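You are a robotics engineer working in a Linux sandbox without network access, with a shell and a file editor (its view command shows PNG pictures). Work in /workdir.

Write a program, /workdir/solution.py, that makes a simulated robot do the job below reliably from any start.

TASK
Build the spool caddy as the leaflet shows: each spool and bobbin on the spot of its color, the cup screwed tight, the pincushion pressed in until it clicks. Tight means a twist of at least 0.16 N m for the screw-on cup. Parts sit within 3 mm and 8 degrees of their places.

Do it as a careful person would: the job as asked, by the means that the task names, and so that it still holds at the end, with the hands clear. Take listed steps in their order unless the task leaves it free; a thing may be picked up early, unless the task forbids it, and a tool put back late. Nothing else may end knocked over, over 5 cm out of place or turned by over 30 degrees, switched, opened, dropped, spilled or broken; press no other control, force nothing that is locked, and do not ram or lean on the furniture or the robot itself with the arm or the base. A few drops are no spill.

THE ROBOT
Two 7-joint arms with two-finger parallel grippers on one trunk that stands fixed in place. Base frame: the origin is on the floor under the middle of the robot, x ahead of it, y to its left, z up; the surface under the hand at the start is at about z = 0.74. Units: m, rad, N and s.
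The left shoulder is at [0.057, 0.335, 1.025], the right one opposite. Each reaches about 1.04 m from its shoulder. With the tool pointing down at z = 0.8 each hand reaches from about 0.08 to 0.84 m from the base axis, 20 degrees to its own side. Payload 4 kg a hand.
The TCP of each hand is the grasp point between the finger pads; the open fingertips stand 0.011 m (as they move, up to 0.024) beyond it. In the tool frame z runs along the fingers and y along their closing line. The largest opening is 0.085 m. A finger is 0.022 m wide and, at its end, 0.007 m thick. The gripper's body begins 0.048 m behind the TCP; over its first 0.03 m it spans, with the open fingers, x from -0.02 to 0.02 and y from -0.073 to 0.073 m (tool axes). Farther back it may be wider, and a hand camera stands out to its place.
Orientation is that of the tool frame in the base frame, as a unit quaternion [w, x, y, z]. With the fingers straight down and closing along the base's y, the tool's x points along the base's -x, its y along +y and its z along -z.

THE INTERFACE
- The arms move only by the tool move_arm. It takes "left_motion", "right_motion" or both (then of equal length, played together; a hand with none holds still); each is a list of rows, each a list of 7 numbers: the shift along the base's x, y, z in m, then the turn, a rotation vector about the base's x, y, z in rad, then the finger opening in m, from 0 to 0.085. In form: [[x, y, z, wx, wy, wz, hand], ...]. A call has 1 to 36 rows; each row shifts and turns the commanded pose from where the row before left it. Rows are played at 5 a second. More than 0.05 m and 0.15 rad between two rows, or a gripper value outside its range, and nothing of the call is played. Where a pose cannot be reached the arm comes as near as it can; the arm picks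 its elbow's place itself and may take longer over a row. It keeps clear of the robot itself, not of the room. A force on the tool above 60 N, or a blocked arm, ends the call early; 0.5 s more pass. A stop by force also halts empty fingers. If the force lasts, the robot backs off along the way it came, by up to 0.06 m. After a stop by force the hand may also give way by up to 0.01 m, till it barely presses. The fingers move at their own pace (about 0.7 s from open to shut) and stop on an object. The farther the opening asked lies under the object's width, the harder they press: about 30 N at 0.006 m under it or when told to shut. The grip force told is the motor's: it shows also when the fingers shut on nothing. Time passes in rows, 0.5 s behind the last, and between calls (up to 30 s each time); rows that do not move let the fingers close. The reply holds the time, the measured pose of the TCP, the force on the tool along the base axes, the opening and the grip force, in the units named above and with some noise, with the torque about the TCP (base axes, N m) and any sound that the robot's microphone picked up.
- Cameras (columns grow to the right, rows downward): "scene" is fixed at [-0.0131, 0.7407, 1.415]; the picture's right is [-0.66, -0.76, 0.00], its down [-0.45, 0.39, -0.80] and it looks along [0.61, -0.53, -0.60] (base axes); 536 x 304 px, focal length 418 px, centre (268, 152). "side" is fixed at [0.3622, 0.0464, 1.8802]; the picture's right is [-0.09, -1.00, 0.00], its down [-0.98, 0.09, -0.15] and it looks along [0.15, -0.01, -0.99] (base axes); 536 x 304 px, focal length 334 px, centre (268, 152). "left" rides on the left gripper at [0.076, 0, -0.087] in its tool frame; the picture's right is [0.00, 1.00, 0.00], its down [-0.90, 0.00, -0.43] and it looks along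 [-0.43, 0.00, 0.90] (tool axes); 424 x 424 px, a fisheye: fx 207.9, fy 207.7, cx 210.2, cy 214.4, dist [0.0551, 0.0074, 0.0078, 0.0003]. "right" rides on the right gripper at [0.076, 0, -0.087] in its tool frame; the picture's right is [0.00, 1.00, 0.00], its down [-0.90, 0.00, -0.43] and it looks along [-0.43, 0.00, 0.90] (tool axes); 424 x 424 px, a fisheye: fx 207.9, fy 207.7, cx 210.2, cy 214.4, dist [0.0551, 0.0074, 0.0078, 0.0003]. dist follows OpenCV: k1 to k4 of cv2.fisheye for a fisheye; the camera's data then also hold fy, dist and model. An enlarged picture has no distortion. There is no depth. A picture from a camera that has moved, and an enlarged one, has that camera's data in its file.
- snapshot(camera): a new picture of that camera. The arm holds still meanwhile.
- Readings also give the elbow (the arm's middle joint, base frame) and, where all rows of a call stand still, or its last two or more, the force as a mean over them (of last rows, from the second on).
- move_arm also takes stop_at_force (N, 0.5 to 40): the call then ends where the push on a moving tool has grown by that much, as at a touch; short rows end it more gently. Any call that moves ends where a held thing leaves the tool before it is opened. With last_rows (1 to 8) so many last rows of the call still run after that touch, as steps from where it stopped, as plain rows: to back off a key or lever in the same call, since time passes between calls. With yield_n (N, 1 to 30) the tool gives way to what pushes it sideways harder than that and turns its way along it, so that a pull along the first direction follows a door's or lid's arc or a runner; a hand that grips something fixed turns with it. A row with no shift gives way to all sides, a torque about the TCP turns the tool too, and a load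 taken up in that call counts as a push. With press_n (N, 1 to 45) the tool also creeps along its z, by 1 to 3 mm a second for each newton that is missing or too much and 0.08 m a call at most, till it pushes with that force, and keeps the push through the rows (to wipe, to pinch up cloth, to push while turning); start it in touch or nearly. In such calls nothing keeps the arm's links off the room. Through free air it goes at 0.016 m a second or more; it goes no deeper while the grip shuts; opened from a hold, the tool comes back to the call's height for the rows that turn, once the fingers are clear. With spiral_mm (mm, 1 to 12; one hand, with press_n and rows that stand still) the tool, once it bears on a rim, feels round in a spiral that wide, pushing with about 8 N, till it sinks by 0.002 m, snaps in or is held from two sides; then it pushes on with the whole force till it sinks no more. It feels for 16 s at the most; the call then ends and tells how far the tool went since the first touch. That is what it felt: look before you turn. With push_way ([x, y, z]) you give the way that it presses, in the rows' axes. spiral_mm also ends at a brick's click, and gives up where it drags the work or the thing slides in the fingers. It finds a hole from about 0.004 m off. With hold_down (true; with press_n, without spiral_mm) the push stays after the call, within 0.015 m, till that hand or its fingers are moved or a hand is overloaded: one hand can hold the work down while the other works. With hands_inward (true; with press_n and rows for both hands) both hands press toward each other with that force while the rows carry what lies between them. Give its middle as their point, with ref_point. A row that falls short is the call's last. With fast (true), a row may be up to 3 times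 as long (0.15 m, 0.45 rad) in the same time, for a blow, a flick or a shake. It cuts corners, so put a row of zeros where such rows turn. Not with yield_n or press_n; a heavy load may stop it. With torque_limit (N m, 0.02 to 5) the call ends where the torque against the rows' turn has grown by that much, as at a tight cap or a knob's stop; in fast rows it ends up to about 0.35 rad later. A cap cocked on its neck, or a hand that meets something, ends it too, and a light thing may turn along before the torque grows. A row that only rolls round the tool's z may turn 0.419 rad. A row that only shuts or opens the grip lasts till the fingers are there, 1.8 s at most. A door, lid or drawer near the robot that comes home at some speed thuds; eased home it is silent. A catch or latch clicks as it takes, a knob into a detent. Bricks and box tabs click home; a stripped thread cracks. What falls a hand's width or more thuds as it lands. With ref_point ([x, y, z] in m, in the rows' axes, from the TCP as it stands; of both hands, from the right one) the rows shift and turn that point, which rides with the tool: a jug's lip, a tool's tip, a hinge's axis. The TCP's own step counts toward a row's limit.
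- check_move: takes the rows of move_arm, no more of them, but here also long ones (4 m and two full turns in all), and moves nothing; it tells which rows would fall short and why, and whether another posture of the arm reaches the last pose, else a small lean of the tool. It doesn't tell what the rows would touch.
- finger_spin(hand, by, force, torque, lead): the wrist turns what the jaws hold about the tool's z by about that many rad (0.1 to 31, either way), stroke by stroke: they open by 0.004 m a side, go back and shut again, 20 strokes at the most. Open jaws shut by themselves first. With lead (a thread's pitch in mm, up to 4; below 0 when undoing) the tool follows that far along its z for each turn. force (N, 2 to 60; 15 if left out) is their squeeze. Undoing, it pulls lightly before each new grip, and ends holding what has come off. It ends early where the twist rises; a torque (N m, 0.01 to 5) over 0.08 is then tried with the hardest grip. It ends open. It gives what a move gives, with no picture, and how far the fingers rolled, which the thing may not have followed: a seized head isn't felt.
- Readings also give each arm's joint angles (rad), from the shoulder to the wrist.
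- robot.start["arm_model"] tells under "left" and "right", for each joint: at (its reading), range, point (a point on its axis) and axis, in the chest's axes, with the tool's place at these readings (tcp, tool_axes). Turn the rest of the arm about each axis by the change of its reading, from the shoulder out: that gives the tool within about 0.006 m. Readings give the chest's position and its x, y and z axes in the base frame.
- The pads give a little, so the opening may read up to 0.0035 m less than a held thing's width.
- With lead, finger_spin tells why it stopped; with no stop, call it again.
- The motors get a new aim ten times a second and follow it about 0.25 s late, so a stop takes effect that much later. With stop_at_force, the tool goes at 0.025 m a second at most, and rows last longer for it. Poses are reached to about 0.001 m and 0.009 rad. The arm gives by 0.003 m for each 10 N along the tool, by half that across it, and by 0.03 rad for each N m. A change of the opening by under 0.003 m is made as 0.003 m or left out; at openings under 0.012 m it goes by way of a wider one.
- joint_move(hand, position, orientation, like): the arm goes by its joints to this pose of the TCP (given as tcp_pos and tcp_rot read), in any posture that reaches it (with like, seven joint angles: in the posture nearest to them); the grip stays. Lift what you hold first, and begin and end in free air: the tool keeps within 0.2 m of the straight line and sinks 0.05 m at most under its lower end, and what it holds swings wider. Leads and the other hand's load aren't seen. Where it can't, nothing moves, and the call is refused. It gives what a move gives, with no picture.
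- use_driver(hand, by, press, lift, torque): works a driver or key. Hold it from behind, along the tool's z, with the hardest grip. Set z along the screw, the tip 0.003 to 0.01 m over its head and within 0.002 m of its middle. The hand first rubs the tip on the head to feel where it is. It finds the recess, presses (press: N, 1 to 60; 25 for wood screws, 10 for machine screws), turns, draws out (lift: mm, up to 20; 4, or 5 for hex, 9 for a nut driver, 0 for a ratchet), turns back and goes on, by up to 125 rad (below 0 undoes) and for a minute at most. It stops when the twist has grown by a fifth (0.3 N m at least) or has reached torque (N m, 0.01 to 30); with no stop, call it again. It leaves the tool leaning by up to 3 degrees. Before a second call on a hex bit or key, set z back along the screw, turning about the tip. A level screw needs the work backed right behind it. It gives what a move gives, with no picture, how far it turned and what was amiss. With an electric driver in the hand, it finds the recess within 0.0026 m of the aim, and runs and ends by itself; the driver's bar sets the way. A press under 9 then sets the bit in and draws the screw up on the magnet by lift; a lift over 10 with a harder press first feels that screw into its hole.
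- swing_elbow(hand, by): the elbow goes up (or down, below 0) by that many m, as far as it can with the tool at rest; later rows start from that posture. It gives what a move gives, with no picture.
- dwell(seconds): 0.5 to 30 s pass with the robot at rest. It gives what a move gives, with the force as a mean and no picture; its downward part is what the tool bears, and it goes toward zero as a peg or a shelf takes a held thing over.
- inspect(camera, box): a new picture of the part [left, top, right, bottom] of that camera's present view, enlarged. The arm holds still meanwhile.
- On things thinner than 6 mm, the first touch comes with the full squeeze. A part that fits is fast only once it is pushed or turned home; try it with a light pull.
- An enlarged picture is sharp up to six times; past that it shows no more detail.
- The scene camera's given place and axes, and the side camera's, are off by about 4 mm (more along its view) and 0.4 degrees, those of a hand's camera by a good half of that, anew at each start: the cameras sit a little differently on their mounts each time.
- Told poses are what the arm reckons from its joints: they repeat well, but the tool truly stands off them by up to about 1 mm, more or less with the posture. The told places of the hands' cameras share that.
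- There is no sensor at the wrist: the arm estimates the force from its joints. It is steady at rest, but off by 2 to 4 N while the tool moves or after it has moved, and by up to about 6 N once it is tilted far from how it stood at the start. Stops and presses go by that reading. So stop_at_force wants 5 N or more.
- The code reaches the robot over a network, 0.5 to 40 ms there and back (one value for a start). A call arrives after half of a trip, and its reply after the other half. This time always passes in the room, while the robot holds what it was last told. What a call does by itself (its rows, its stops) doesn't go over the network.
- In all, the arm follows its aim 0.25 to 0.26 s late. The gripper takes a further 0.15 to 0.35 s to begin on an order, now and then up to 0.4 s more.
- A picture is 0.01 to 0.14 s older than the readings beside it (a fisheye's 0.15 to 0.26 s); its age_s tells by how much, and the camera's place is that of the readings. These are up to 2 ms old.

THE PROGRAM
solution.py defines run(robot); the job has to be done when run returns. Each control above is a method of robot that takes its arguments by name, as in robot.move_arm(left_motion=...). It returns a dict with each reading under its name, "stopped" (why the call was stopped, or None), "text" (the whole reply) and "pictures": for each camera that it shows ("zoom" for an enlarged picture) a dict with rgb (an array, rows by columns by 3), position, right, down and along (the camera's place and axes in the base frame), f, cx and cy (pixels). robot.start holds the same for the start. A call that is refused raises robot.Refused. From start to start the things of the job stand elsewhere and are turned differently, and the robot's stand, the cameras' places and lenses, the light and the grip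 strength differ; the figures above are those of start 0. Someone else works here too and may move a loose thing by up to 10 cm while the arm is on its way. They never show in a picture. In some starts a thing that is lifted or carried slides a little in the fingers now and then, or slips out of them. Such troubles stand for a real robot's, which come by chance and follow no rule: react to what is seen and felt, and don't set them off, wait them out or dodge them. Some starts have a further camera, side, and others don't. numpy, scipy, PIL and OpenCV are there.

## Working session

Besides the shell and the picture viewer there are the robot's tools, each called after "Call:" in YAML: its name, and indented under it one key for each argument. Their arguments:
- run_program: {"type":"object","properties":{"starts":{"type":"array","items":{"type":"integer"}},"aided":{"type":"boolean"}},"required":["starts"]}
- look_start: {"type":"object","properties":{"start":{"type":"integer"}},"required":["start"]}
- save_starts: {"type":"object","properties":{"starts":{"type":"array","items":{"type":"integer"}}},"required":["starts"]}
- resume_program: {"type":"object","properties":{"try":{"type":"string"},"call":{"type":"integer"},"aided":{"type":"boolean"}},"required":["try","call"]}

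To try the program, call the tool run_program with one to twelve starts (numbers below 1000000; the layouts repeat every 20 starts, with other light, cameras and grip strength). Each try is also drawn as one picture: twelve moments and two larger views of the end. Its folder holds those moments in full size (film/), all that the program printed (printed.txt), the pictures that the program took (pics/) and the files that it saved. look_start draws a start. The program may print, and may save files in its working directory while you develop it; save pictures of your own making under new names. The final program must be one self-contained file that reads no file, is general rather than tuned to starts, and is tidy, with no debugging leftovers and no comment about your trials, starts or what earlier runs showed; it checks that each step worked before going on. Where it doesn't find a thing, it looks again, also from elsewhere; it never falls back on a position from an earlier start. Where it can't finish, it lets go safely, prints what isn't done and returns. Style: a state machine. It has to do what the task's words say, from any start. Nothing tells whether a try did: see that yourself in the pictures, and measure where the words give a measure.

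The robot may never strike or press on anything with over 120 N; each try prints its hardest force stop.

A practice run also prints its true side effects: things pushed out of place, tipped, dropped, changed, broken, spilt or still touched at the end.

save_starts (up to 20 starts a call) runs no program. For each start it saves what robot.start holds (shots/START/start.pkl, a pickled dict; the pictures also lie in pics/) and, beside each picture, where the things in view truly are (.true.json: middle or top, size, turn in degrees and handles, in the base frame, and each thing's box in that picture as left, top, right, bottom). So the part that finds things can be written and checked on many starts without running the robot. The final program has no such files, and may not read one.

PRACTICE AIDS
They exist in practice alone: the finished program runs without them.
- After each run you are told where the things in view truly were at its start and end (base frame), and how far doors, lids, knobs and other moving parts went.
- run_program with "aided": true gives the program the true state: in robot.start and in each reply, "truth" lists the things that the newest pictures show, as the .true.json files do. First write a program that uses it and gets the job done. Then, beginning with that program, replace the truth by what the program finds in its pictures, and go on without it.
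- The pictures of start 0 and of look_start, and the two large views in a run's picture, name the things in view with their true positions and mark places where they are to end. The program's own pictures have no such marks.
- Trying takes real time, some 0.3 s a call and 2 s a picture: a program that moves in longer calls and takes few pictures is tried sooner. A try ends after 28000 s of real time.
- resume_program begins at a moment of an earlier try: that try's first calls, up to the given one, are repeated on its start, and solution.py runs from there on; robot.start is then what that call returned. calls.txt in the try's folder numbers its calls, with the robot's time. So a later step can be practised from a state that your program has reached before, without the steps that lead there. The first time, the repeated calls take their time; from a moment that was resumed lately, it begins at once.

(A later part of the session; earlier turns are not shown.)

```bash
cd /workdir && ls -la . src dev tmp runs | head -150 && wc -l src/*.py
```

```text
.:
total 48
drwxr-xr-x  9 agent agent  4096 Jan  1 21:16 .
drwxr-xr-x 22 root  root   4096 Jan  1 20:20 ..
drwxr-xr-x  2 agent agent  4096 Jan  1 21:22 dev
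drwxr-xr-x  2 agent agent  4096 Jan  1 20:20 pics
drwxr-xr-x 32 agent agent  4096 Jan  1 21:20 runs
drwxr-xr-x 22 agent agent  4096 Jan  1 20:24 shots
-rw-r--r--  1 agent agent 11841 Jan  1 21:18 solution.py
drwxr-xr-x  2 agent agent  4096 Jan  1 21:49 src
drwxr-xr-x  3 agent agent  4096 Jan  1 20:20 start0
drwxr-xr-x  2 agent agent  4096 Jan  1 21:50 tmp

dev:
total 60
drwxr-xr-x 2 agent agent 4096 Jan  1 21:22 .
drwxr-xr-x 9 agent agent 4096 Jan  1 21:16 ..
-rw-r--r-- 1 agent agent 1092 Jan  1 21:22 data.py
-rw-r--r-- 1 agent agent  971 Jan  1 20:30 e1.py
-rw-r--r-- 1 agent agent 1709 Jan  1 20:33 e2.py
-rw-r--r-- 1 agent agent 1950 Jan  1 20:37 e3.py
-rw-r--r-- 1 agent agent 3559 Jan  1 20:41 e4.py
-rw-r--r-- 1 agent agent 1085 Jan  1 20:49 e5.py
-rw-r--r-- 1 agent agent 1061 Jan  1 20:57 e6.py
-rw-r--r-- 1 agent agent  951 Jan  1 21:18 e7.py
-rw-r--r-- 1 agent agent  818 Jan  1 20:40 k0.py
-rw-r--r-- 1 agent agent 1310 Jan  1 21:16 rec.py
-rw-r--r-- 1 agent agent 2618 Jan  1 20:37 v0.py
-rw-r--r-- 1 agent agent 2880 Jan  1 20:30 x0.py
-rw-r--r-- 1 agent agent 1932 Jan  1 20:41 x1.py

runs:
total 128
drwxr-xr-x 32 agent agent 4096 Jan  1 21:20 .
drwxr-xr-x  9 agent agent 4096 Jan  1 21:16 ..
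drwxr-xr-x  4 agent agent 4096 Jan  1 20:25 002_start0
drwxr-xr-x  4 agent agent 4096 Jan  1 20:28 003_start0
drwxr-xr-x  4 agent agent 4096 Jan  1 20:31 004_start0
drwxr-xr-x  4 agent agent 4096 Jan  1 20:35 005_start0
drwxr-xr-x  4 agent agent 4096 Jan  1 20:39 006_start0
drwxr-xr-x  4 agent agent 4096 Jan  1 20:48 007_start0
drwxr-xr-x  4 agent agent 4096 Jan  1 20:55 008_start0
drwxr-xr-x  4 agent agent 4096 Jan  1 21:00 009_start0
drwxr-xr-x  4 agent agent 4096 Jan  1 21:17 010_start0
drwxr-xr-x  4 agent agent 4096 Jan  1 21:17 010_start1
drwxr-xr-x  4 agent agent 4096 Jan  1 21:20 011_start0
drwxr-xr-x  4 agent agent 4096 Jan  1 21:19 011_start1
drwxr-xr-x  4 agent agent 4096 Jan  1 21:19 011_start2
drwxr-xr-x  4 agent agent 4096 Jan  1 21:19 011_start3
drwxr-xr-x  4 agent agent 4096 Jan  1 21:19 011_start4
drwxr-xr-x  4 agent agent 4096 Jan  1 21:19 011_start5
drwxr-xr-x  4 agent agent 4096 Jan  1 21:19 011_start6
drwxr-xr-x  4 agent agent 4096 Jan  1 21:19 011_start7
drwxr-xr-x  4 agent agent 4096 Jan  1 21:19 011_start8
drwxr-xr-x  4 agent agent 4096 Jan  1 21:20 011_start9
drwxr-xr-x  4 agent agent 4096 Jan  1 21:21 012_start10
drwxr-xr-x  4 agent agent 4096 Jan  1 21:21 012_start11
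drwxr-xr-x  4 agent agent 4096 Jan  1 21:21 012_start12
drwxr-xr-x  4 agent agent 4096 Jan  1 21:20 012_start13
drwxr-xr-x  4 agent agent 4096 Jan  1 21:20 012_start14
drwxr-xr-x  4 agent agent 4096 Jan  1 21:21 012_start15
drwxr-xr-x  4 agent agent 4096 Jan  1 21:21 012_start16
drwxr-xr-x  4 agent agent 4096 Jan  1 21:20 012_start17
drwxr-xr-x  4 agent agent 4096 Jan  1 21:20 012_start18
drwxr-xr-x  4 agent agent 4096 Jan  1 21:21 012_start19

src:
total 60
drwxr-xr-x 2 agent agent 4096 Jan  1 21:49 .
drwxr-xr-x 9 agent agent 4096 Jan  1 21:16 ..
-rw-r--r-- 1 agent agent 1574 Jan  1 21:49 a_head.py
-rw-r--r-- 1 agent agent 4047 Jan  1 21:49 a_parts.py
-rw-r--r-- 1 agent agent 1976 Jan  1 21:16 b_view.py
-rw-r--r-- 1 agent agent 9561 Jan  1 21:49 c_find.py
-rw-r--r-- 1 agent agent 7396 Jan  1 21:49 c_measure.py
-rw-r--r-- 1 agent agent  841 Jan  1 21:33 d_a_shape.py
-rw-r--r-- 1 agent agent 6039 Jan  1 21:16 d_hand.py
-rw-r--r-- 1 agent agent 7764 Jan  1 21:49 e_plan.py

tmp:
total 9620
drwxr-xr-x 2 agent agent    4096 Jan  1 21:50 .
drwxr-xr-x 9 agent agent    4096 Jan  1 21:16 ..
-rw-r--r-- 1 agent agent     293 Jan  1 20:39 M.pkl
-rw-r--r-- 1 agent agent  699414 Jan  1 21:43 a.png
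-rw-r--r-- 1 agent agent    1444 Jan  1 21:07 a.py
-rw-r--r-- 1 agent agent 1670370 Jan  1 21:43 a0.png
-rw-r--r-- 1 agent agent 1763171 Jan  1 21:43 a10.png
-rw-r--r-- 1 agent agent  788993 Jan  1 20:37 b.png
-rw-r--r-- 1 agent agent    1820 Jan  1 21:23 c1.py
-rw-r--r-- 1 agent agent    1671 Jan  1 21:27 c2.py
-rw-r--r-- 1 agent agent    1826 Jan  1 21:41 d1.py
-rw-r--r-- 1 agent agent    1545 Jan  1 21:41 d2.py
-rw-r--r-- 1 agent agent    1208 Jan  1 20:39 g.py
-rw-r--r-- 1 agent agent    1588 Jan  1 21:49 map0.pkl
-rw-r--r-- 1 agent agent    1588 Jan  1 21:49 map1.pkl
-rw-r--r-- 1 agent agent    1588 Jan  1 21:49 map10.pkl
-rw-r--r-- 1 agent agent    1588 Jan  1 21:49 map11.pkl
-rw-r--r-- 1 agent agent    1588 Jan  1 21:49 map12.pkl
-rw-r--r-- 1 agent agent    1588 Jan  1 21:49 map13.pkl
-rw-r--r-- 1 agent agent    1588 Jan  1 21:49 map14.pkl
-rw-r--r-- 1 agent agent    1588 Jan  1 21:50 map15.pkl
-rw-r--r-- 1 agent agent    1588 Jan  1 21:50 map16.pkl
-rw-r--r-- 1 agent agent    1588 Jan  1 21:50 map17.pkl
-rw-r--r-- 1 agent agent    1588 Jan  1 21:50 map18.pkl
-rw-r--r-- 1 agent agent    1588 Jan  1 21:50 map19.pkl
-rw-r--r-- 1 agent agent    1588 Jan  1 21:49 map2.pkl
-rw-r--r-- 1 agent agent    1588 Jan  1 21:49 map3.pkl
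-rw-r--r-- 1 agent agent    1588 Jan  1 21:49 map4.pkl
-rw-r--r-- 1 agent agent    1588 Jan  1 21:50 map5.pkl
-rw-r--r-- 1 agent agent    1588 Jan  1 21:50 map6.pkl
-rw-r--r-- 1 agent agent    1588 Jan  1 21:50 map7.pkl
-rw-r--r-- 1 agent agent    1588 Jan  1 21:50 map8.pkl
-rw-r--r-- 1 agent agent    1588 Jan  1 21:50 map9.pkl
-rw-r--r-- 1 agent agent     662 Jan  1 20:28 mont.py
-rw-r--r-- 1 agent agent     166 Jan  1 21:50 o1
-rw-r--r-- 1 agent agent     177 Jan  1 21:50 o2
-rw-r--r-- 1 agent agent     725 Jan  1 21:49 p1.py
-rw-r--r-- 1 agent agent 2864211 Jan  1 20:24 scenes0.png
-rw-r--r-- 1 agent agent 1913295 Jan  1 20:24 scenes1.png
-rw-r--r-- 1 agent agent     576 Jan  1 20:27 stats.py
   60 src/a_head.py
   98 src/a_parts.py
   45 src/b_view.py
  190 src/c_find.py
  153 src/c_measure.py
   14 src/d_a_shape.py
  121 src/d_hand.py
  167 src/e_plan.py
  848 total
```

```bash
cd /workdir && cat src/a_head.py src/a_parts.py src/b_view.py
```

```text
"""Builds the spool caddy: pins, spools, column, deck, bobbins, cup and pincushion.

The hand cameras map the table, every part is measured again before it is gripped and while it
is held, and every fit is made with a force stop and checked before the fingers let go.
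"""
import math
from dataclasses import dataclass, field, replace

import cv2
import numpy as np
from scipy.optimize import least_squares
from scipy.spatial.transform import Rotation

MM = 1e-3
TABLE = 0.74
UP = np.array([0.0, 0.0, 1.0])


class Trouble(Exception):
    """A step did not come out as it should."""


def wrap(angle):
    return (angle + np.pi) % (2 * np.pi) - np.pi


def unit(v):
    return v / np.maximum(np.linalg.norm(v, axis=-1, keepdims=True), 1e-12)


def dot(a, b):
    return (a * b).sum(-1)


def level(angle):
    """The level unit vectors with these headings."""
    angle = np.asarray(angle, float)
    return np.stack([np.cos(angle), np.sin(angle), 0 * angle], -1)


def turn(vector):
    return Rotation.from_rotvec(vector).as_matrix()


def frames(poses):
    """Tool axes of poses (x, y, z, heading, tilt).

    The heading points to the camera's side of the hand, and the fingers lean that way by the tilt.
    """
    ahead, tilt = level(poses[..., 3]), poses[..., 4:5]
    x = ahead * np.cos(tilt) + UP * np.sin(tilt)
    z = ahead * np.sin(tilt) - UP * np.cos(tilt)
    return np.stack([x, np.cross(z, x), z], -1)


def fingertip(opening):
    """How far the fingertips stand beyond the TCP."""
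    return math.sqrt(0.057 ** 2 - (opening / 2 - 0.0052) ** 2) - 0.0325


# ---------------------------------------------------------------- the kit, as the leaflet shows it

COLOURS = ("red", "yellow", "green", "blue", "purple")
SPOT_ANGLES = np.arange(5) * 2 * np.pi / 5
DECK_TURN = np.pi / 5


@dataclass(frozen=True)
class Kind:
    """A turned part. All measures are in mm, with heights counted from its foot."""

    name: str
    radius: float
    height: float
    grip_width: float = 0
    tips_at: float = 0      # height of the fingertips in a grip
    bulk: tuple = ()        # (radius, from, to) of the cylinder that shows its colour
    rims: tuple = ()        # (radius, height) of circles that are seen whole from above
    hems: tuple = ()        # (radius, height) of circles whose near half is seen
    walls: tuple = ()       # (radius, from, to) of cylinders whose outline is seen


BASE = Kind("base", 90, 22)
BASE_SPOT = Kind("spot", 17.7, 0, rims=((17.7, 0), (4, 0)))
ROD = Kind("rod", 4, 149, rims=((4, 148),), walls=((4, 120, 146),))
PIN = Kind("pin", 3, 64, 6, 46, (3, 0, 64), rims=((3, 62),), hems=((3, 2),), walls=((3, 18, 60),))
SPOOL = Kind("spool", 15.3, 44, 30.6, 22, (14.4, 3, 42), rims=((15.3, 44), (12.5, 44)),
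             hems=((15.3, 0), (15.3, 41)), walls=((14.4, 5, 38),))
COLUMN = Kind("column", 17, 85, 34, 69, (14.5, 0, 85), rims=((17, 85), (5.6, 85)), hems=((17, 0),),
              walls=((13.5, 14, 60),))
DECK = Kind("deck", 49, 30, 22.4, 16, rims=((11.2, 30), (49, 6)))
DECK_SPOT = Kind("spot", 12.5, 0, rims=((12.5, 0),))
BOBBIN = Kind("bobbin", 10.25, 11.7, 20.5, 2.5, (10.25, 0, 11.7), rims=((10.25, 11.7), (4, 11.7)),
              hems=((10.25, 0),))
CUP = Kind("cup", 24.3, 28.7, 48.6, 13, (24, 14, 28.7), rims=((24.3, 28.7), (20.5, 28.7)))
CUSHION = Kind("pincushion", 26.5, 37.5, 52, 13, (23, 12, 30), rims=((7.3, 37.5),))
RACK = Kind("rack", 93, 20)
LEAFLET = Kind("leaflet", 212, 260)

BASE_RING, HOLE_DEPTH = 68.8 * MM, 14 * MM
DECK_RING, DECK_PLATE, DECK_PIN = 35 * MM, 6 * MM, 17 * MM
RACK_PITCH, CUP_DEPTH, THREAD_LENGTH, THREAD_PITCH = 36 * MM, 9 * MM, 9.5 * MM, 1.5 * MM
LEAFLET_SLOPE = np.array([0.148, 0.0, 0.261])


@dataclass(eq=False)
class Thing:
    kind: Kind
    colour: str = ""
    foot: np.ndarray = None
    yaw: float = 0.0
    axis: np.ndarray = field(default_factory=UP.copy)
    fitted: bool = False

    def __str__(self):
        return f"{self.colour} {self.kind.name}" if self.kind in (SPOOL, BOBBIN) else self.kind.name

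    def frame(self):
        return axis_frame(self.axis) @ turn(self.yaw * UP)

    def point(self, own):
        return self.foot + own @ self.frame().T

    def moved(self, shift, spin, pivot):
        """A copy that is turned about the pivot and then shifted."""
        frame = spin @ self.frame()
        flat = axis_frame(frame[:, 2]).T @ frame
        return replace(self, foot=pivot + spin @ (self.foot - pivot) + shift, axis=frame[:, 2],
                       yaw=math.atan2(flat[1, 0], flat[0, 0]))

    def take_place_of(self, other):
        self.foot, self.axis, self.yaw = other.foot, other.axis, other.yaw


def spots(kind):
    """(middle, radius) of the five coloured spots in the base's or the deck's own frame."""
    spread, height, spot = ((BASE_RING, BASE.height * MM, BASE_SPOT) if kind is BASE
                            else (DECK_RING, DECK_PLATE, DECK_SPOT))
    return [(spread * level(angle) + height * UP, spot.radius * MM) for angle in SPOT_ANGLES]


def axis_frame(axis):
    """The shortest turn that takes the upright to this axis."""
    pivot = np.cross(UP, axis)
    return turn(unit(pivot + [1e-9, 0, 0]) * math.atan2(np.linalg.norm(pivot), axis[2]))


def placed(points, feet, yaws):
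    """Points of a thing's own frame, for each of its supposed places."""
    yaws = np.asarray(yaws)[..., None]
    return (feet[..., None, :] + points[:, :1] * level(yaws) + points[:, 1:2] * level(yaws + np.pi / 2)
            + points[:, 2:] * UP)


def ring(radius, height, count, centre=0.0):
    return centre + radius * level(np.arange(count) * 2 * np.pi / count) + height * UP


def camera_axes(picture):
    u, _, vt = np.linalg.svd(np.column_stack([picture["right"], picture["down"], picture["along"]]))
    return u @ vt


class View:
    """A picture with its camera, corrected for how the camera sits on its mount."""

    def __init__(self, picture, mount):
        self.picture, self.rgb = picture, picture["rgb"]
        self.told_axes, self.told_place = camera_axes(picture), np.array(picture["position"], float)
        self.centre = np.array([picture["cx"], picture["cy"]]) - 0.5
        self.focal = np.array([picture["f"], picture.get("fy", picture["f"])])
        self.fisheye = picture.get("model") == "fisheye"
        self.remount(mount)

    def remount(self, mount):
        self.place = self.told_place + self.told_axes @ mount[:3]
        self.axes = self.told_axes @ turn(mount[3:])
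        return self

    def lens_radius(self, angle):
        return angle * np.polyval([*self.picture["dist"][::-1], 1], angle ** 2)

    def project(self, points):
        seen = (points - self.place) @ self.axes
        if not self.fisheye:
            return self.centre + self.focal * seen[..., :2] / seen[..., 2:]
        off = np.maximum(np.hypot(seen[..., :1], seen[..., 1:2]), 1e-9)
        radius = self.lens_radius(np.arctan2(off, seen[..., 2:]))
        return self.centre + self.focal * seen[..., :2] * radius / off

    def rays(self, pixels):
        flat = (pixels - self.centre) / self.focal
        radius = np.linalg.norm(flat, axis=-1, keepdims=True)
        angles = np.linspace(0, 1.5, 300)
        angle = np.interp(radius, self.lens_radius(angles), angles) if self.fisheye else np.arctan(radius)
        return np.concatenate([unit(flat) * np.sin(angle), np.cos(angle)], -1) @ self.axes.T

    def on_level(self, pixels, height):
        """Where the rays of these pixels meet a level plane."""
        rays = self.rays(pixels)
        return self.place + rays * (height - self.place[2]) / np.minimum(rays[..., 2:], -1e-3)
```

```bash
cd /workdir && cat src/c_find.py src/c_measure.py
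```

```text
# ---------------------------------------------------------------- finding things by their colours

# hue from and to in degrees, and the strengths at which a paint begins, is full and ends
PAINTS = {
    "red": (-14, 25, 0.2, 0.42, 9), "purple": (40, 80, 0.13, 0.3, 9), "blue": (96, 150, 0.17, 0.3, 9),
    "green": (165, 240, 0.08, 0.2, 9), "yellow": (-100, -72, 0.15, 0.4, 9),
    "wood": (-105, -42, 0.07, 0.16, 0.7), "walnut": (-55, 30, 0.07, 0.16, 0.6),
    "paper": (75, 135, 0.03, 0.09, 0.4),
}
LIKE_ENOUGH = 0.33


def ramp(x, zero, one):
    return np.clip((x - zero) / (one - zero), 0, 1)


def chroma(rgb):
    logs = np.log(rgb + 4.0)
    return np.stack([logs[..., 0] - logs[..., 1], logs[..., 2] - logs[..., 1]], -1)


def table_tint(views):
    """The colour that the table has for one camera."""
    spread = np.stack(np.meshgrid(np.linspace(0.34, 0.95, 40), np.linspace(-0.55, 0.55, 70), [TABLE]), -1)
    samples = []
    for view in views:
        u, v = view.project(spread.reshape(-1, 3)).round().astype(int).T
        clear = (u > 40) & (u < 384) & (v > 40) & (v < 235)
        samples.append(view.rgb[v[clear], u[clear]])
    samples = np.concatenate(samples)
    return np.median(chroma(samples[samples.max(1) < 248]), axis=0)


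class Painted:
    """A wide picture sorted into paints, with a mask of what is still open to explanation."""

    def __init__(self, view, tint):
        self.view = view
        rgb = cv2.GaussianBlur(view.rgb.astype(np.float32), (0, 0), 0.7)
        colour = chroma(rgb) - tint
        hue, strength = np.degrees(np.arctan2(colour[..., 1], colour[..., 0])), np.hypot(*colour.T).T
        self.paint = {}
        for name, (low, high, begins, full, ends) in PAINTS.items():
            outside = np.abs((hue - (low + high) / 2 + 180) % 360 - 180) - (high - low) / 2
            self.paint[name] = (ramp(outside, 10, 0) * ramp(strength, begins, full)
                                * ramp(strength, 1.3 * ends, ends))
        daylight = rgb[..., 0] / (cv2.medianBlur(view.rgb[..., 0].copy(), 41) + 1.0)
        self.paint["green"] *= ramp(daylight, 1.35, 1.1)
        light = rgb[..., 1] / np.median(rgb[60:230, 60:-60, 1])
        self.paint["table"] = ramp(strength, 0.22, 0.12) * ramp(light, 0.4, 0.55)
        black = (light < 0.42) & (strength < 0.35)
        black[:225], black[-1] = False, True
        patches = cv2.connectedComponents(black.astype(np.uint8))[1]
        hand = cv2.dilate((patches == patches[-1, 0]).astype(np.uint8), np.ones((7, 7), np.uint8))
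        self.open = (hand == 0) & (cv2.erode(light, np.ones((3, 3), np.uint8)) > 0.08)
        self.open[0] = self.open[330:] = self.open[:, [0, -1]] = False

    def cover(self, points):
        """Takes the outline of these points out of further searches."""
        if ((points - self.view.place) @ self.view.axes[:, 2]).min() > 0:
            hull = cv2.convexHull(self.view.project(points).round().astype(np.int32))
            self.open &= cv2.fillConvexPoly(np.zeros(self.open.shape, np.uint8), hull, 1) == 0

    def sums(self, paint, points):
        """How much of a paint lies at the points, and what share of them is in view."""
        u, v = np.moveaxis(self.view.project(points).round().astype(int), -1, 0)
        u, v = np.clip(u, 0, self.open.shape[1] - 1), np.clip(v, 0, self.open.shape[0] - 1)
        seen = self.open[v, u]
        return np.array([(self.paint[paint][v, u] * seen).mean(-1), seen.mean(-1)])


def rectangle(half_x, half_y, count=8):
    along = np.linspace(-0.95, 0.95, count)
    sides = [(x, y) for edge in (-1, 1) for step in along for x, y in ((edge, step), (step, edge))]
    return np.array([(x * half_x, y * half_y, 0) for x, y in sides])


def on_leaflet(margin):
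    flat = rectangle(0.5 + margin / 0.3, LEAFLET.radius * MM + margin)
    return (0.5 + flat[:, :1]) * LEAFLET_SLOPE + flat * [0, 1, 0]


def flat_pattern(kind):
    """(paint, points that show it, points that do not) in the thing's own frame."""
    if kind is LEAFLET:
        return [("paper", np.concatenate([on_leaflet(-0.006), on_leaflet(-0.014)]),
                 np.concatenate([on_leaflet(0.006), on_leaflet(0.014)]))]
    if kind is RACK:
        top = RACK.height * MM * UP
        inside = np.concatenate([rectangle(0.087, 0.021), rectangle(0.087, 0.021) + top])
        return [("wood", inside, np.concatenate([rectangle(0.096, 0.031), rectangle(0.096, 0.031) + top]))]
    return [(colour, ring(0.65 * radius, 0, 8, middle), ring(1.4 * radius, 0, 8, middle))
            for colour, (middle, radius) in zip(COLOURS, spots(kind))]


def solid_pattern(thing, eye, feet, axes):
    """Points inside and just outside the outline that a cylinder has for this eye."""
    radius, low, high = np.array(thing.kind.bulk) * MM
    middle = feet + axes * (low + high) / 2
    sight = unit(middle - eye)
    across = unit(np.cross(sight, axes) + 1e-9)
    angles = (np.arange(14)[:, None] + 0.5) * 2 * np.pi / 14
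    out = across[:, None] * np.cos(angles) + np.cross(across, sight)[:, None] * np.sin(angles)
    axes = axes[:, None]
    edge = (axes * np.clip(1.5 * np.sin(angles), -1, 1) * (high - low) / 2
            + radius * unit(out - axes * dot(out, axes)[..., None]))
    middle = middle[:, None]
    return [(thing.colour, np.concatenate([middle + 0.55 * edge, middle + 0.85 * edge], 1),
             middle + edge + out * (2 * MM + 0.012 * np.linalg.norm(middle - eye, axis=-1, keepdims=True)))]


def likeness(thing, pictures, feet, yaws, lying=False):
    """How well the pictures show the thing at each supposed place: about 0.7 where it is."""
    totals = 0
    for picture in pictures:
        if thing.kind.bulk:
            axes = level(yaws) if lying else np.broadcast_to(UP, feet.shape)
            pattern = solid_pattern(thing, picture.view.place, feet, axes)
        else:
            pattern = [(paint, placed(inside, feet, yaws), placed(outside, feet, yaws))
                       for paint, inside, outside in flat_pattern(thing.kind)]
        totals = totals + np.array([[picture.sums(paint, inside), picture.sums(paint, outside),
                                     picture.sums("table", outside)]
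                                    for paint, inside, outside in pattern])
    shares = totals[:, :, 0] / (totals[:, :, 1] + 0.08 * len(pictures))
    on_table = ramp(shares[0, 2], 0.1, 0.45) if thing.kind.bulk else 1
    return (shares[:, 0] - shares[:, 1]).mean(0) * on_table


def grid(*axes):
    return np.stack(np.meshgrid(*axes, indexing="ij"), -1).reshape(-1, len(axes))


def search(thing, pictures, near=None, reach=0.13):
    """The place on the table where the pictures show the thing best: (likeness, foot, yaw)."""
    kind = thing.kind
    step = 0.012 if kind in (LEAFLET, RACK, BASE) else 0.006
    places = grid(np.arange(0.28, 1.02, step), np.arange(-0.78, 0.74, step), [TABLE])
    yaws = (np.zeros(1) if kind.bulk else np.arange(-0.4, 0.41, 0.08) if kind is LEAFLET
            else np.arange(0, np.pi if kind is RACK else 2 * np.pi, np.pi / 15))
    if near is not None:
        places = places[np.linalg.norm((places - near)[:, :2], axis=1) < reach]
    guesses = np.column_stack([np.repeat(places, len(yaws), 0), np.tile(yaws, len(places))])
    if kind.bulk:
        marks = [(thing.colour, ring(0.6 * kind.bulk[0] * MM, np.mean(kind.bulk[1:]) * MM, 3))]
    else:
        marks = [(paint, inside[::len(inside) // 4 + 1]) for paint, inside, _ in flat_pattern(kind)[::3]]
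    for keep, (paint, points) in zip((6000, 1500), marks):
        hints = sum(picture.sums(paint, placed(points, guesses[:, :3], guesses[:, 3])) for picture in pictures)
        guesses = guesses[np.argsort(-hints[0] / (hints[1] + 0.08 * len(pictures)))[:keep]]
    for scale in (0.5, 0.25, 0.12, 0):
        scores = likeness(thing, pictures, guesses[:, :3], guesses[:, 3])
        best = guesses[np.argsort(-scores)[:12]]
        nudges = grid(*[[-1, 0, 1]] * 2, [0], [0] if kind.bulk else [-1, 0, 1])
        guesses = (best[:, None] + nudges * scale * [step, step, 0, np.ptp(yaws[:2])]).reshape(-1, 4)
    return scores.max(), best[0, :3], best[0, 3]


def hull_points(thing):
    """Points whose outline is that of the thing."""
    kind = thing.kind
    if kind is LEAFLET:
        return placed(on_leaflet(0.004), thing.foot, thing.yaw)
    if kind is RACK:
        top = rectangle(0.091, 0.027, 20)
        return placed(np.concatenate([top, top + RACK.height * MM * UP]), thing.foot, thing.yaw)
    top = DECK_PLATE if kind is DECK else kind.height * MM
    points = np.concatenate([ring(kind.radius * MM + MM, height, 20) for height in (0, top)])
    return thing.point(points)


def find_all(things, pictures):
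    """Places the things, the surest first, and returns those that the pictures do not show."""
    missing = []
    for kinds in ((LEAFLET,), (BASE,), (DECK,), (RACK,), (CUSHION, CUP, COLUMN, SPOOL), (BOBBIN,)):
        found = {thing: search(thing, pictures) for thing in things if thing.kind in kinds}
        while found:
            thing = max(found, key=lambda t: found[t][0])
            score, foot, yaw = found.pop(thing)
            if likeness(thing, pictures, foot[None], np.array([yaw]))[0] < score - 0.1:
                found[thing] = search(thing, pictures)
            elif score < LIKE_ENOUGH:
                missing.append(thing)
            else:
                thing.foot, thing.yaw, thing.score = foot, yaw, score; thing.axis = UP
                for picture in pictures:
                    picture.cover(hull_points(thing))
    return missing


# ---------------------------------------------------------------- measuring things by their edges

def contours(thing, eye):
    """Points on the edges that this eye sees of the thing, and their directions, in its own frame."""
    kind = thing.kind
    eye = (eye - thing.foot) @ thing.frame()
    facing, distance = math.atan2(eye[1], eye[0]), math.hypot(eye[0], eye[1]) + 1e-9
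    around = np.arange(40) * 2 * np.pi / 40
    circles = [(height * MM * UP, radius * MM, around) for radius, height in kind.rims]
    if kind in (BASE, DECK):
        circles += [(middle, radius, around) for middle, radius in spots(kind)]
    circles += [(height * MM * UP, radius * MM, facing + np.linspace(-0.9, 0.9, 14) * math.acos(radius * MM / distance))
                for radius, height in kind.hems if distance > 1.5 * radius * MM]
    points = [middle + radius * level(angles) for middle, radius, angles in circles]
    ways = [level(angles + np.pi / 2) for _, _, angles in circles]
    for radius, low, high in np.array(kind.walls) * MM:
        for side in (-1, 1) if distance > 1.5 * radius else ():
            heights = np.linspace(low, high, 12)[:, None]
            points.append(radius * level(facing + side * math.acos(radius / distance)) + heights * UP)
            ways.append(np.tile(UP, (len(heights), 1)))
    points, ways = np.concatenate(points), np.concatenate(ways)
    if not kind.rims:
        return points, ways
    radius, height = np.array(kind.rims[0]) * MM
    crossing = eye + (points - eye) * (height - eye[2]) / (points[:, 2:] - eye[2])
    seen = (points[:, 2] > height - 1e-6) | (np.hypot(crossing[:, 0], crossing[:, 1]) > 0.98 * radius)
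    return points[seen], ways[seen]


def sample(image, pixels):
    pixels = pixels.astype(np.float32)
    return cv2.remap(image, pixels[..., 0], pixels[..., 1], cv2.INTER_LINEAR, borderMode=cv2.BORDER_REPLICATE)


def shades(view, blur):
    return cv2.GaussianBlur(np.sqrt(view.rgb / np.float32(view.rgb.mean())), (0, 0), blur)


def edge_support(view, blur, pixels, normals):
    """For each set of pixels: how much edge runs through them across their normals."""
    image = shades(view, blur)
    gx, gy = (cv2.Sobel(image, cv2.CV_32F, *order) * blur / 8 for order in ((1, 0), (0, 1)))
    tensor = sample(np.stack([dot(gx, gx), dot(gx, gy), dot(gy, gy)], -1), pixels)
    nx, ny = normals.T
    across = dot(tensor, np.stack([nx * nx, 2 * nx * ny, ny * ny], -1))
    along = tensor[..., 0] + tensor[..., 2] - across
    return ((across - along) / (across + along + 0.03 ** 2)).mean(-1)


def nearest_edges(image, pixels, normals, reach):
    """How far along each normal the strongest edge lies, and how steep it is."""
    steps = np.arange(-reach - 1.5, reach + 1.6, 0.5)
    lines = pixels[:, None] + steps[:, None] * normals[:, None]
    aside = normals[:, None, ::-1] * [1, -1]
    shade = sum(sample(image, lines + k * aside) for k in (-2, 0, 2)) / 3
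    slope = np.linalg.norm(shade[:, 4:] - shade[:, :-4], axis=-1) / 2
    before, here, after = slope[:, :-2], slope[:, 1:-1], slope[:, 2:]
    peaks = here * (here >= before) * (here > after) * (1 - 0.4 * np.abs(steps[3:-3]) / reach)
    best = np.arange(len(pixels)), peaks.argmax(1)
    bend = np.minimum(before[best] - 2 * here[best] + after[best], -1e-9)
    offsets = steps[3:-3][best[1]] + np.clip(0.25 * (before[best] - after[best]) / bend, -0.5, 0.5)
    return offsets, peaks[best]


@dataclass
class Measurement:
    thing: Thing
    quality: float      # share of the expected edges that are there
    view: View
    points: np.ndarray  # the edges that were found: in the thing's frame, in the picture, and their normals
    pixels: np.ndarray
    normals: np.ndarray


def measure(view, thing, freedoms, searched, pivot=None):
    """Lays the thing's edges on those of an enlarged picture.

    Each freedom is a shift and a turn about the pivot by which the thing is likely to be off.
    The first ones are searched through to 2.5 times that size.
    """
    freedoms = np.array(freedoms)
    pivot = thing.foot if pivot is None else pivot

    def moved(amounts):
        motion = amounts @ freedoms
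        return thing.moved(motion[:3], turn(motion[3:]), pivot)

    def outline(amounts):
        guess = moved(amounts)
        points, ways = contours(guess, view.place)
        pixels = view.project(guess.point(points))
        normals = unit(view.project(guess.point(points + 1e-4 * ways)) - pixels)[:, ::-1] * [1, -1]
        slopes = np.array([view.project(moved(amounts + 0.1 * step).point(points)) - pixels
                           for step in np.eye(len(freedoms))]) * 10
        inside = ((pixels > 3) & (pixels < view.rgb.shape[0] - 4)).all(1)
        if inside.sum() < 20:
            raise Trouble(f"the {thing} is out of the picture")
        return points[inside], pixels[inside], normals[inside], slopes[:, inside]

    amounts = np.zeros(len(freedoms))
    for span, count in ((2.5, 31 if searched < 3 else 17), (0.4, 9)):
        _, pixels, normals, slopes = outline(amounts)
        trials = grid(*[np.linspace(-span, span, count)] * searched)
        stride = np.abs(slopes[:searched]).mean(1).max() * 2 * span / (count - 1)
        support = edge_support(view, float(np.clip(0.6 * stride, 1.2, 4)),
                               pixels + np.tensordot(trials, slopes[:searched], 1), normals)
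        amounts[:searched] += trials[np.argmax(support - 0.004 * dot(trials, trials))]
    image = shades(view, 1.0)
    for reach in (4, 3, 2):
        points, pixels, normals, slopes = outline(amounts)
        offsets, steepness = nearest_edges(image, pixels, normals, reach)
        pulls, change = dot(slopes, normals).T, np.zeros(len(freedoms))
        for _ in range(6):
            misses = offsets - pulls @ change
            weights = ramp(steepness, 0.004, 0.02) / (1 + (misses / 0.7) ** 2) / 1.5 ** 2
            change = np.linalg.solve(pulls.T @ (weights[:, None] * pulls) + np.eye(len(freedoms)),
                                     pulls.T @ (weights * offsets) - amounts)
        amounts = amounts + change
    good = (np.abs(misses) < 1.5) & (steepness > 0.008)
    return Measurement(moved(amounts), good.mean(), view, points[good],
                       (pixels + offsets[:, None] * normals)[good], normals[good])


def shift(way, size):
    return np.concatenate([size * MM * np.asarray(way, float), np.zeros(3)])


def spin(axis, size):
    return np.concatenate([np.zeros(3), size * np.asarray(axis, float)])


def camera_mount(measurements):
    """How a hand's camera sits, from measurements of the base with the hand turned differently.

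    Returns the mount's shift and turn, and the base.
    """
    base = measurements[0].thing
    doubts = np.concatenate([[0.01, 0.01, 0.0003, 0.1], [0.003] * 3, [0.005] * 3,
                             np.tile([0.0003] * 3 + [0.0007] * 3, len(measurements))])

    def standing(x):
        return replace(base, foot=np.array([*base.foot[:2], TABLE]) + x[:3], yaw=base.yaw + x[3], axis=UP)

    def misses(scaled):
        x = scaled * doubts
        return np.concatenate([scaled] + [
            dot(m.view.remount(x[4:10] + own).project(standing(x).point(m.points)) - m.pixels, m.normals) / 0.6
            for m, own in zip(measurements, x[10:].reshape(-1, 6))])

    x = least_squares(misses, np.zeros(len(doubts))).x * doubts
    return x[4:10], standing(x)
```

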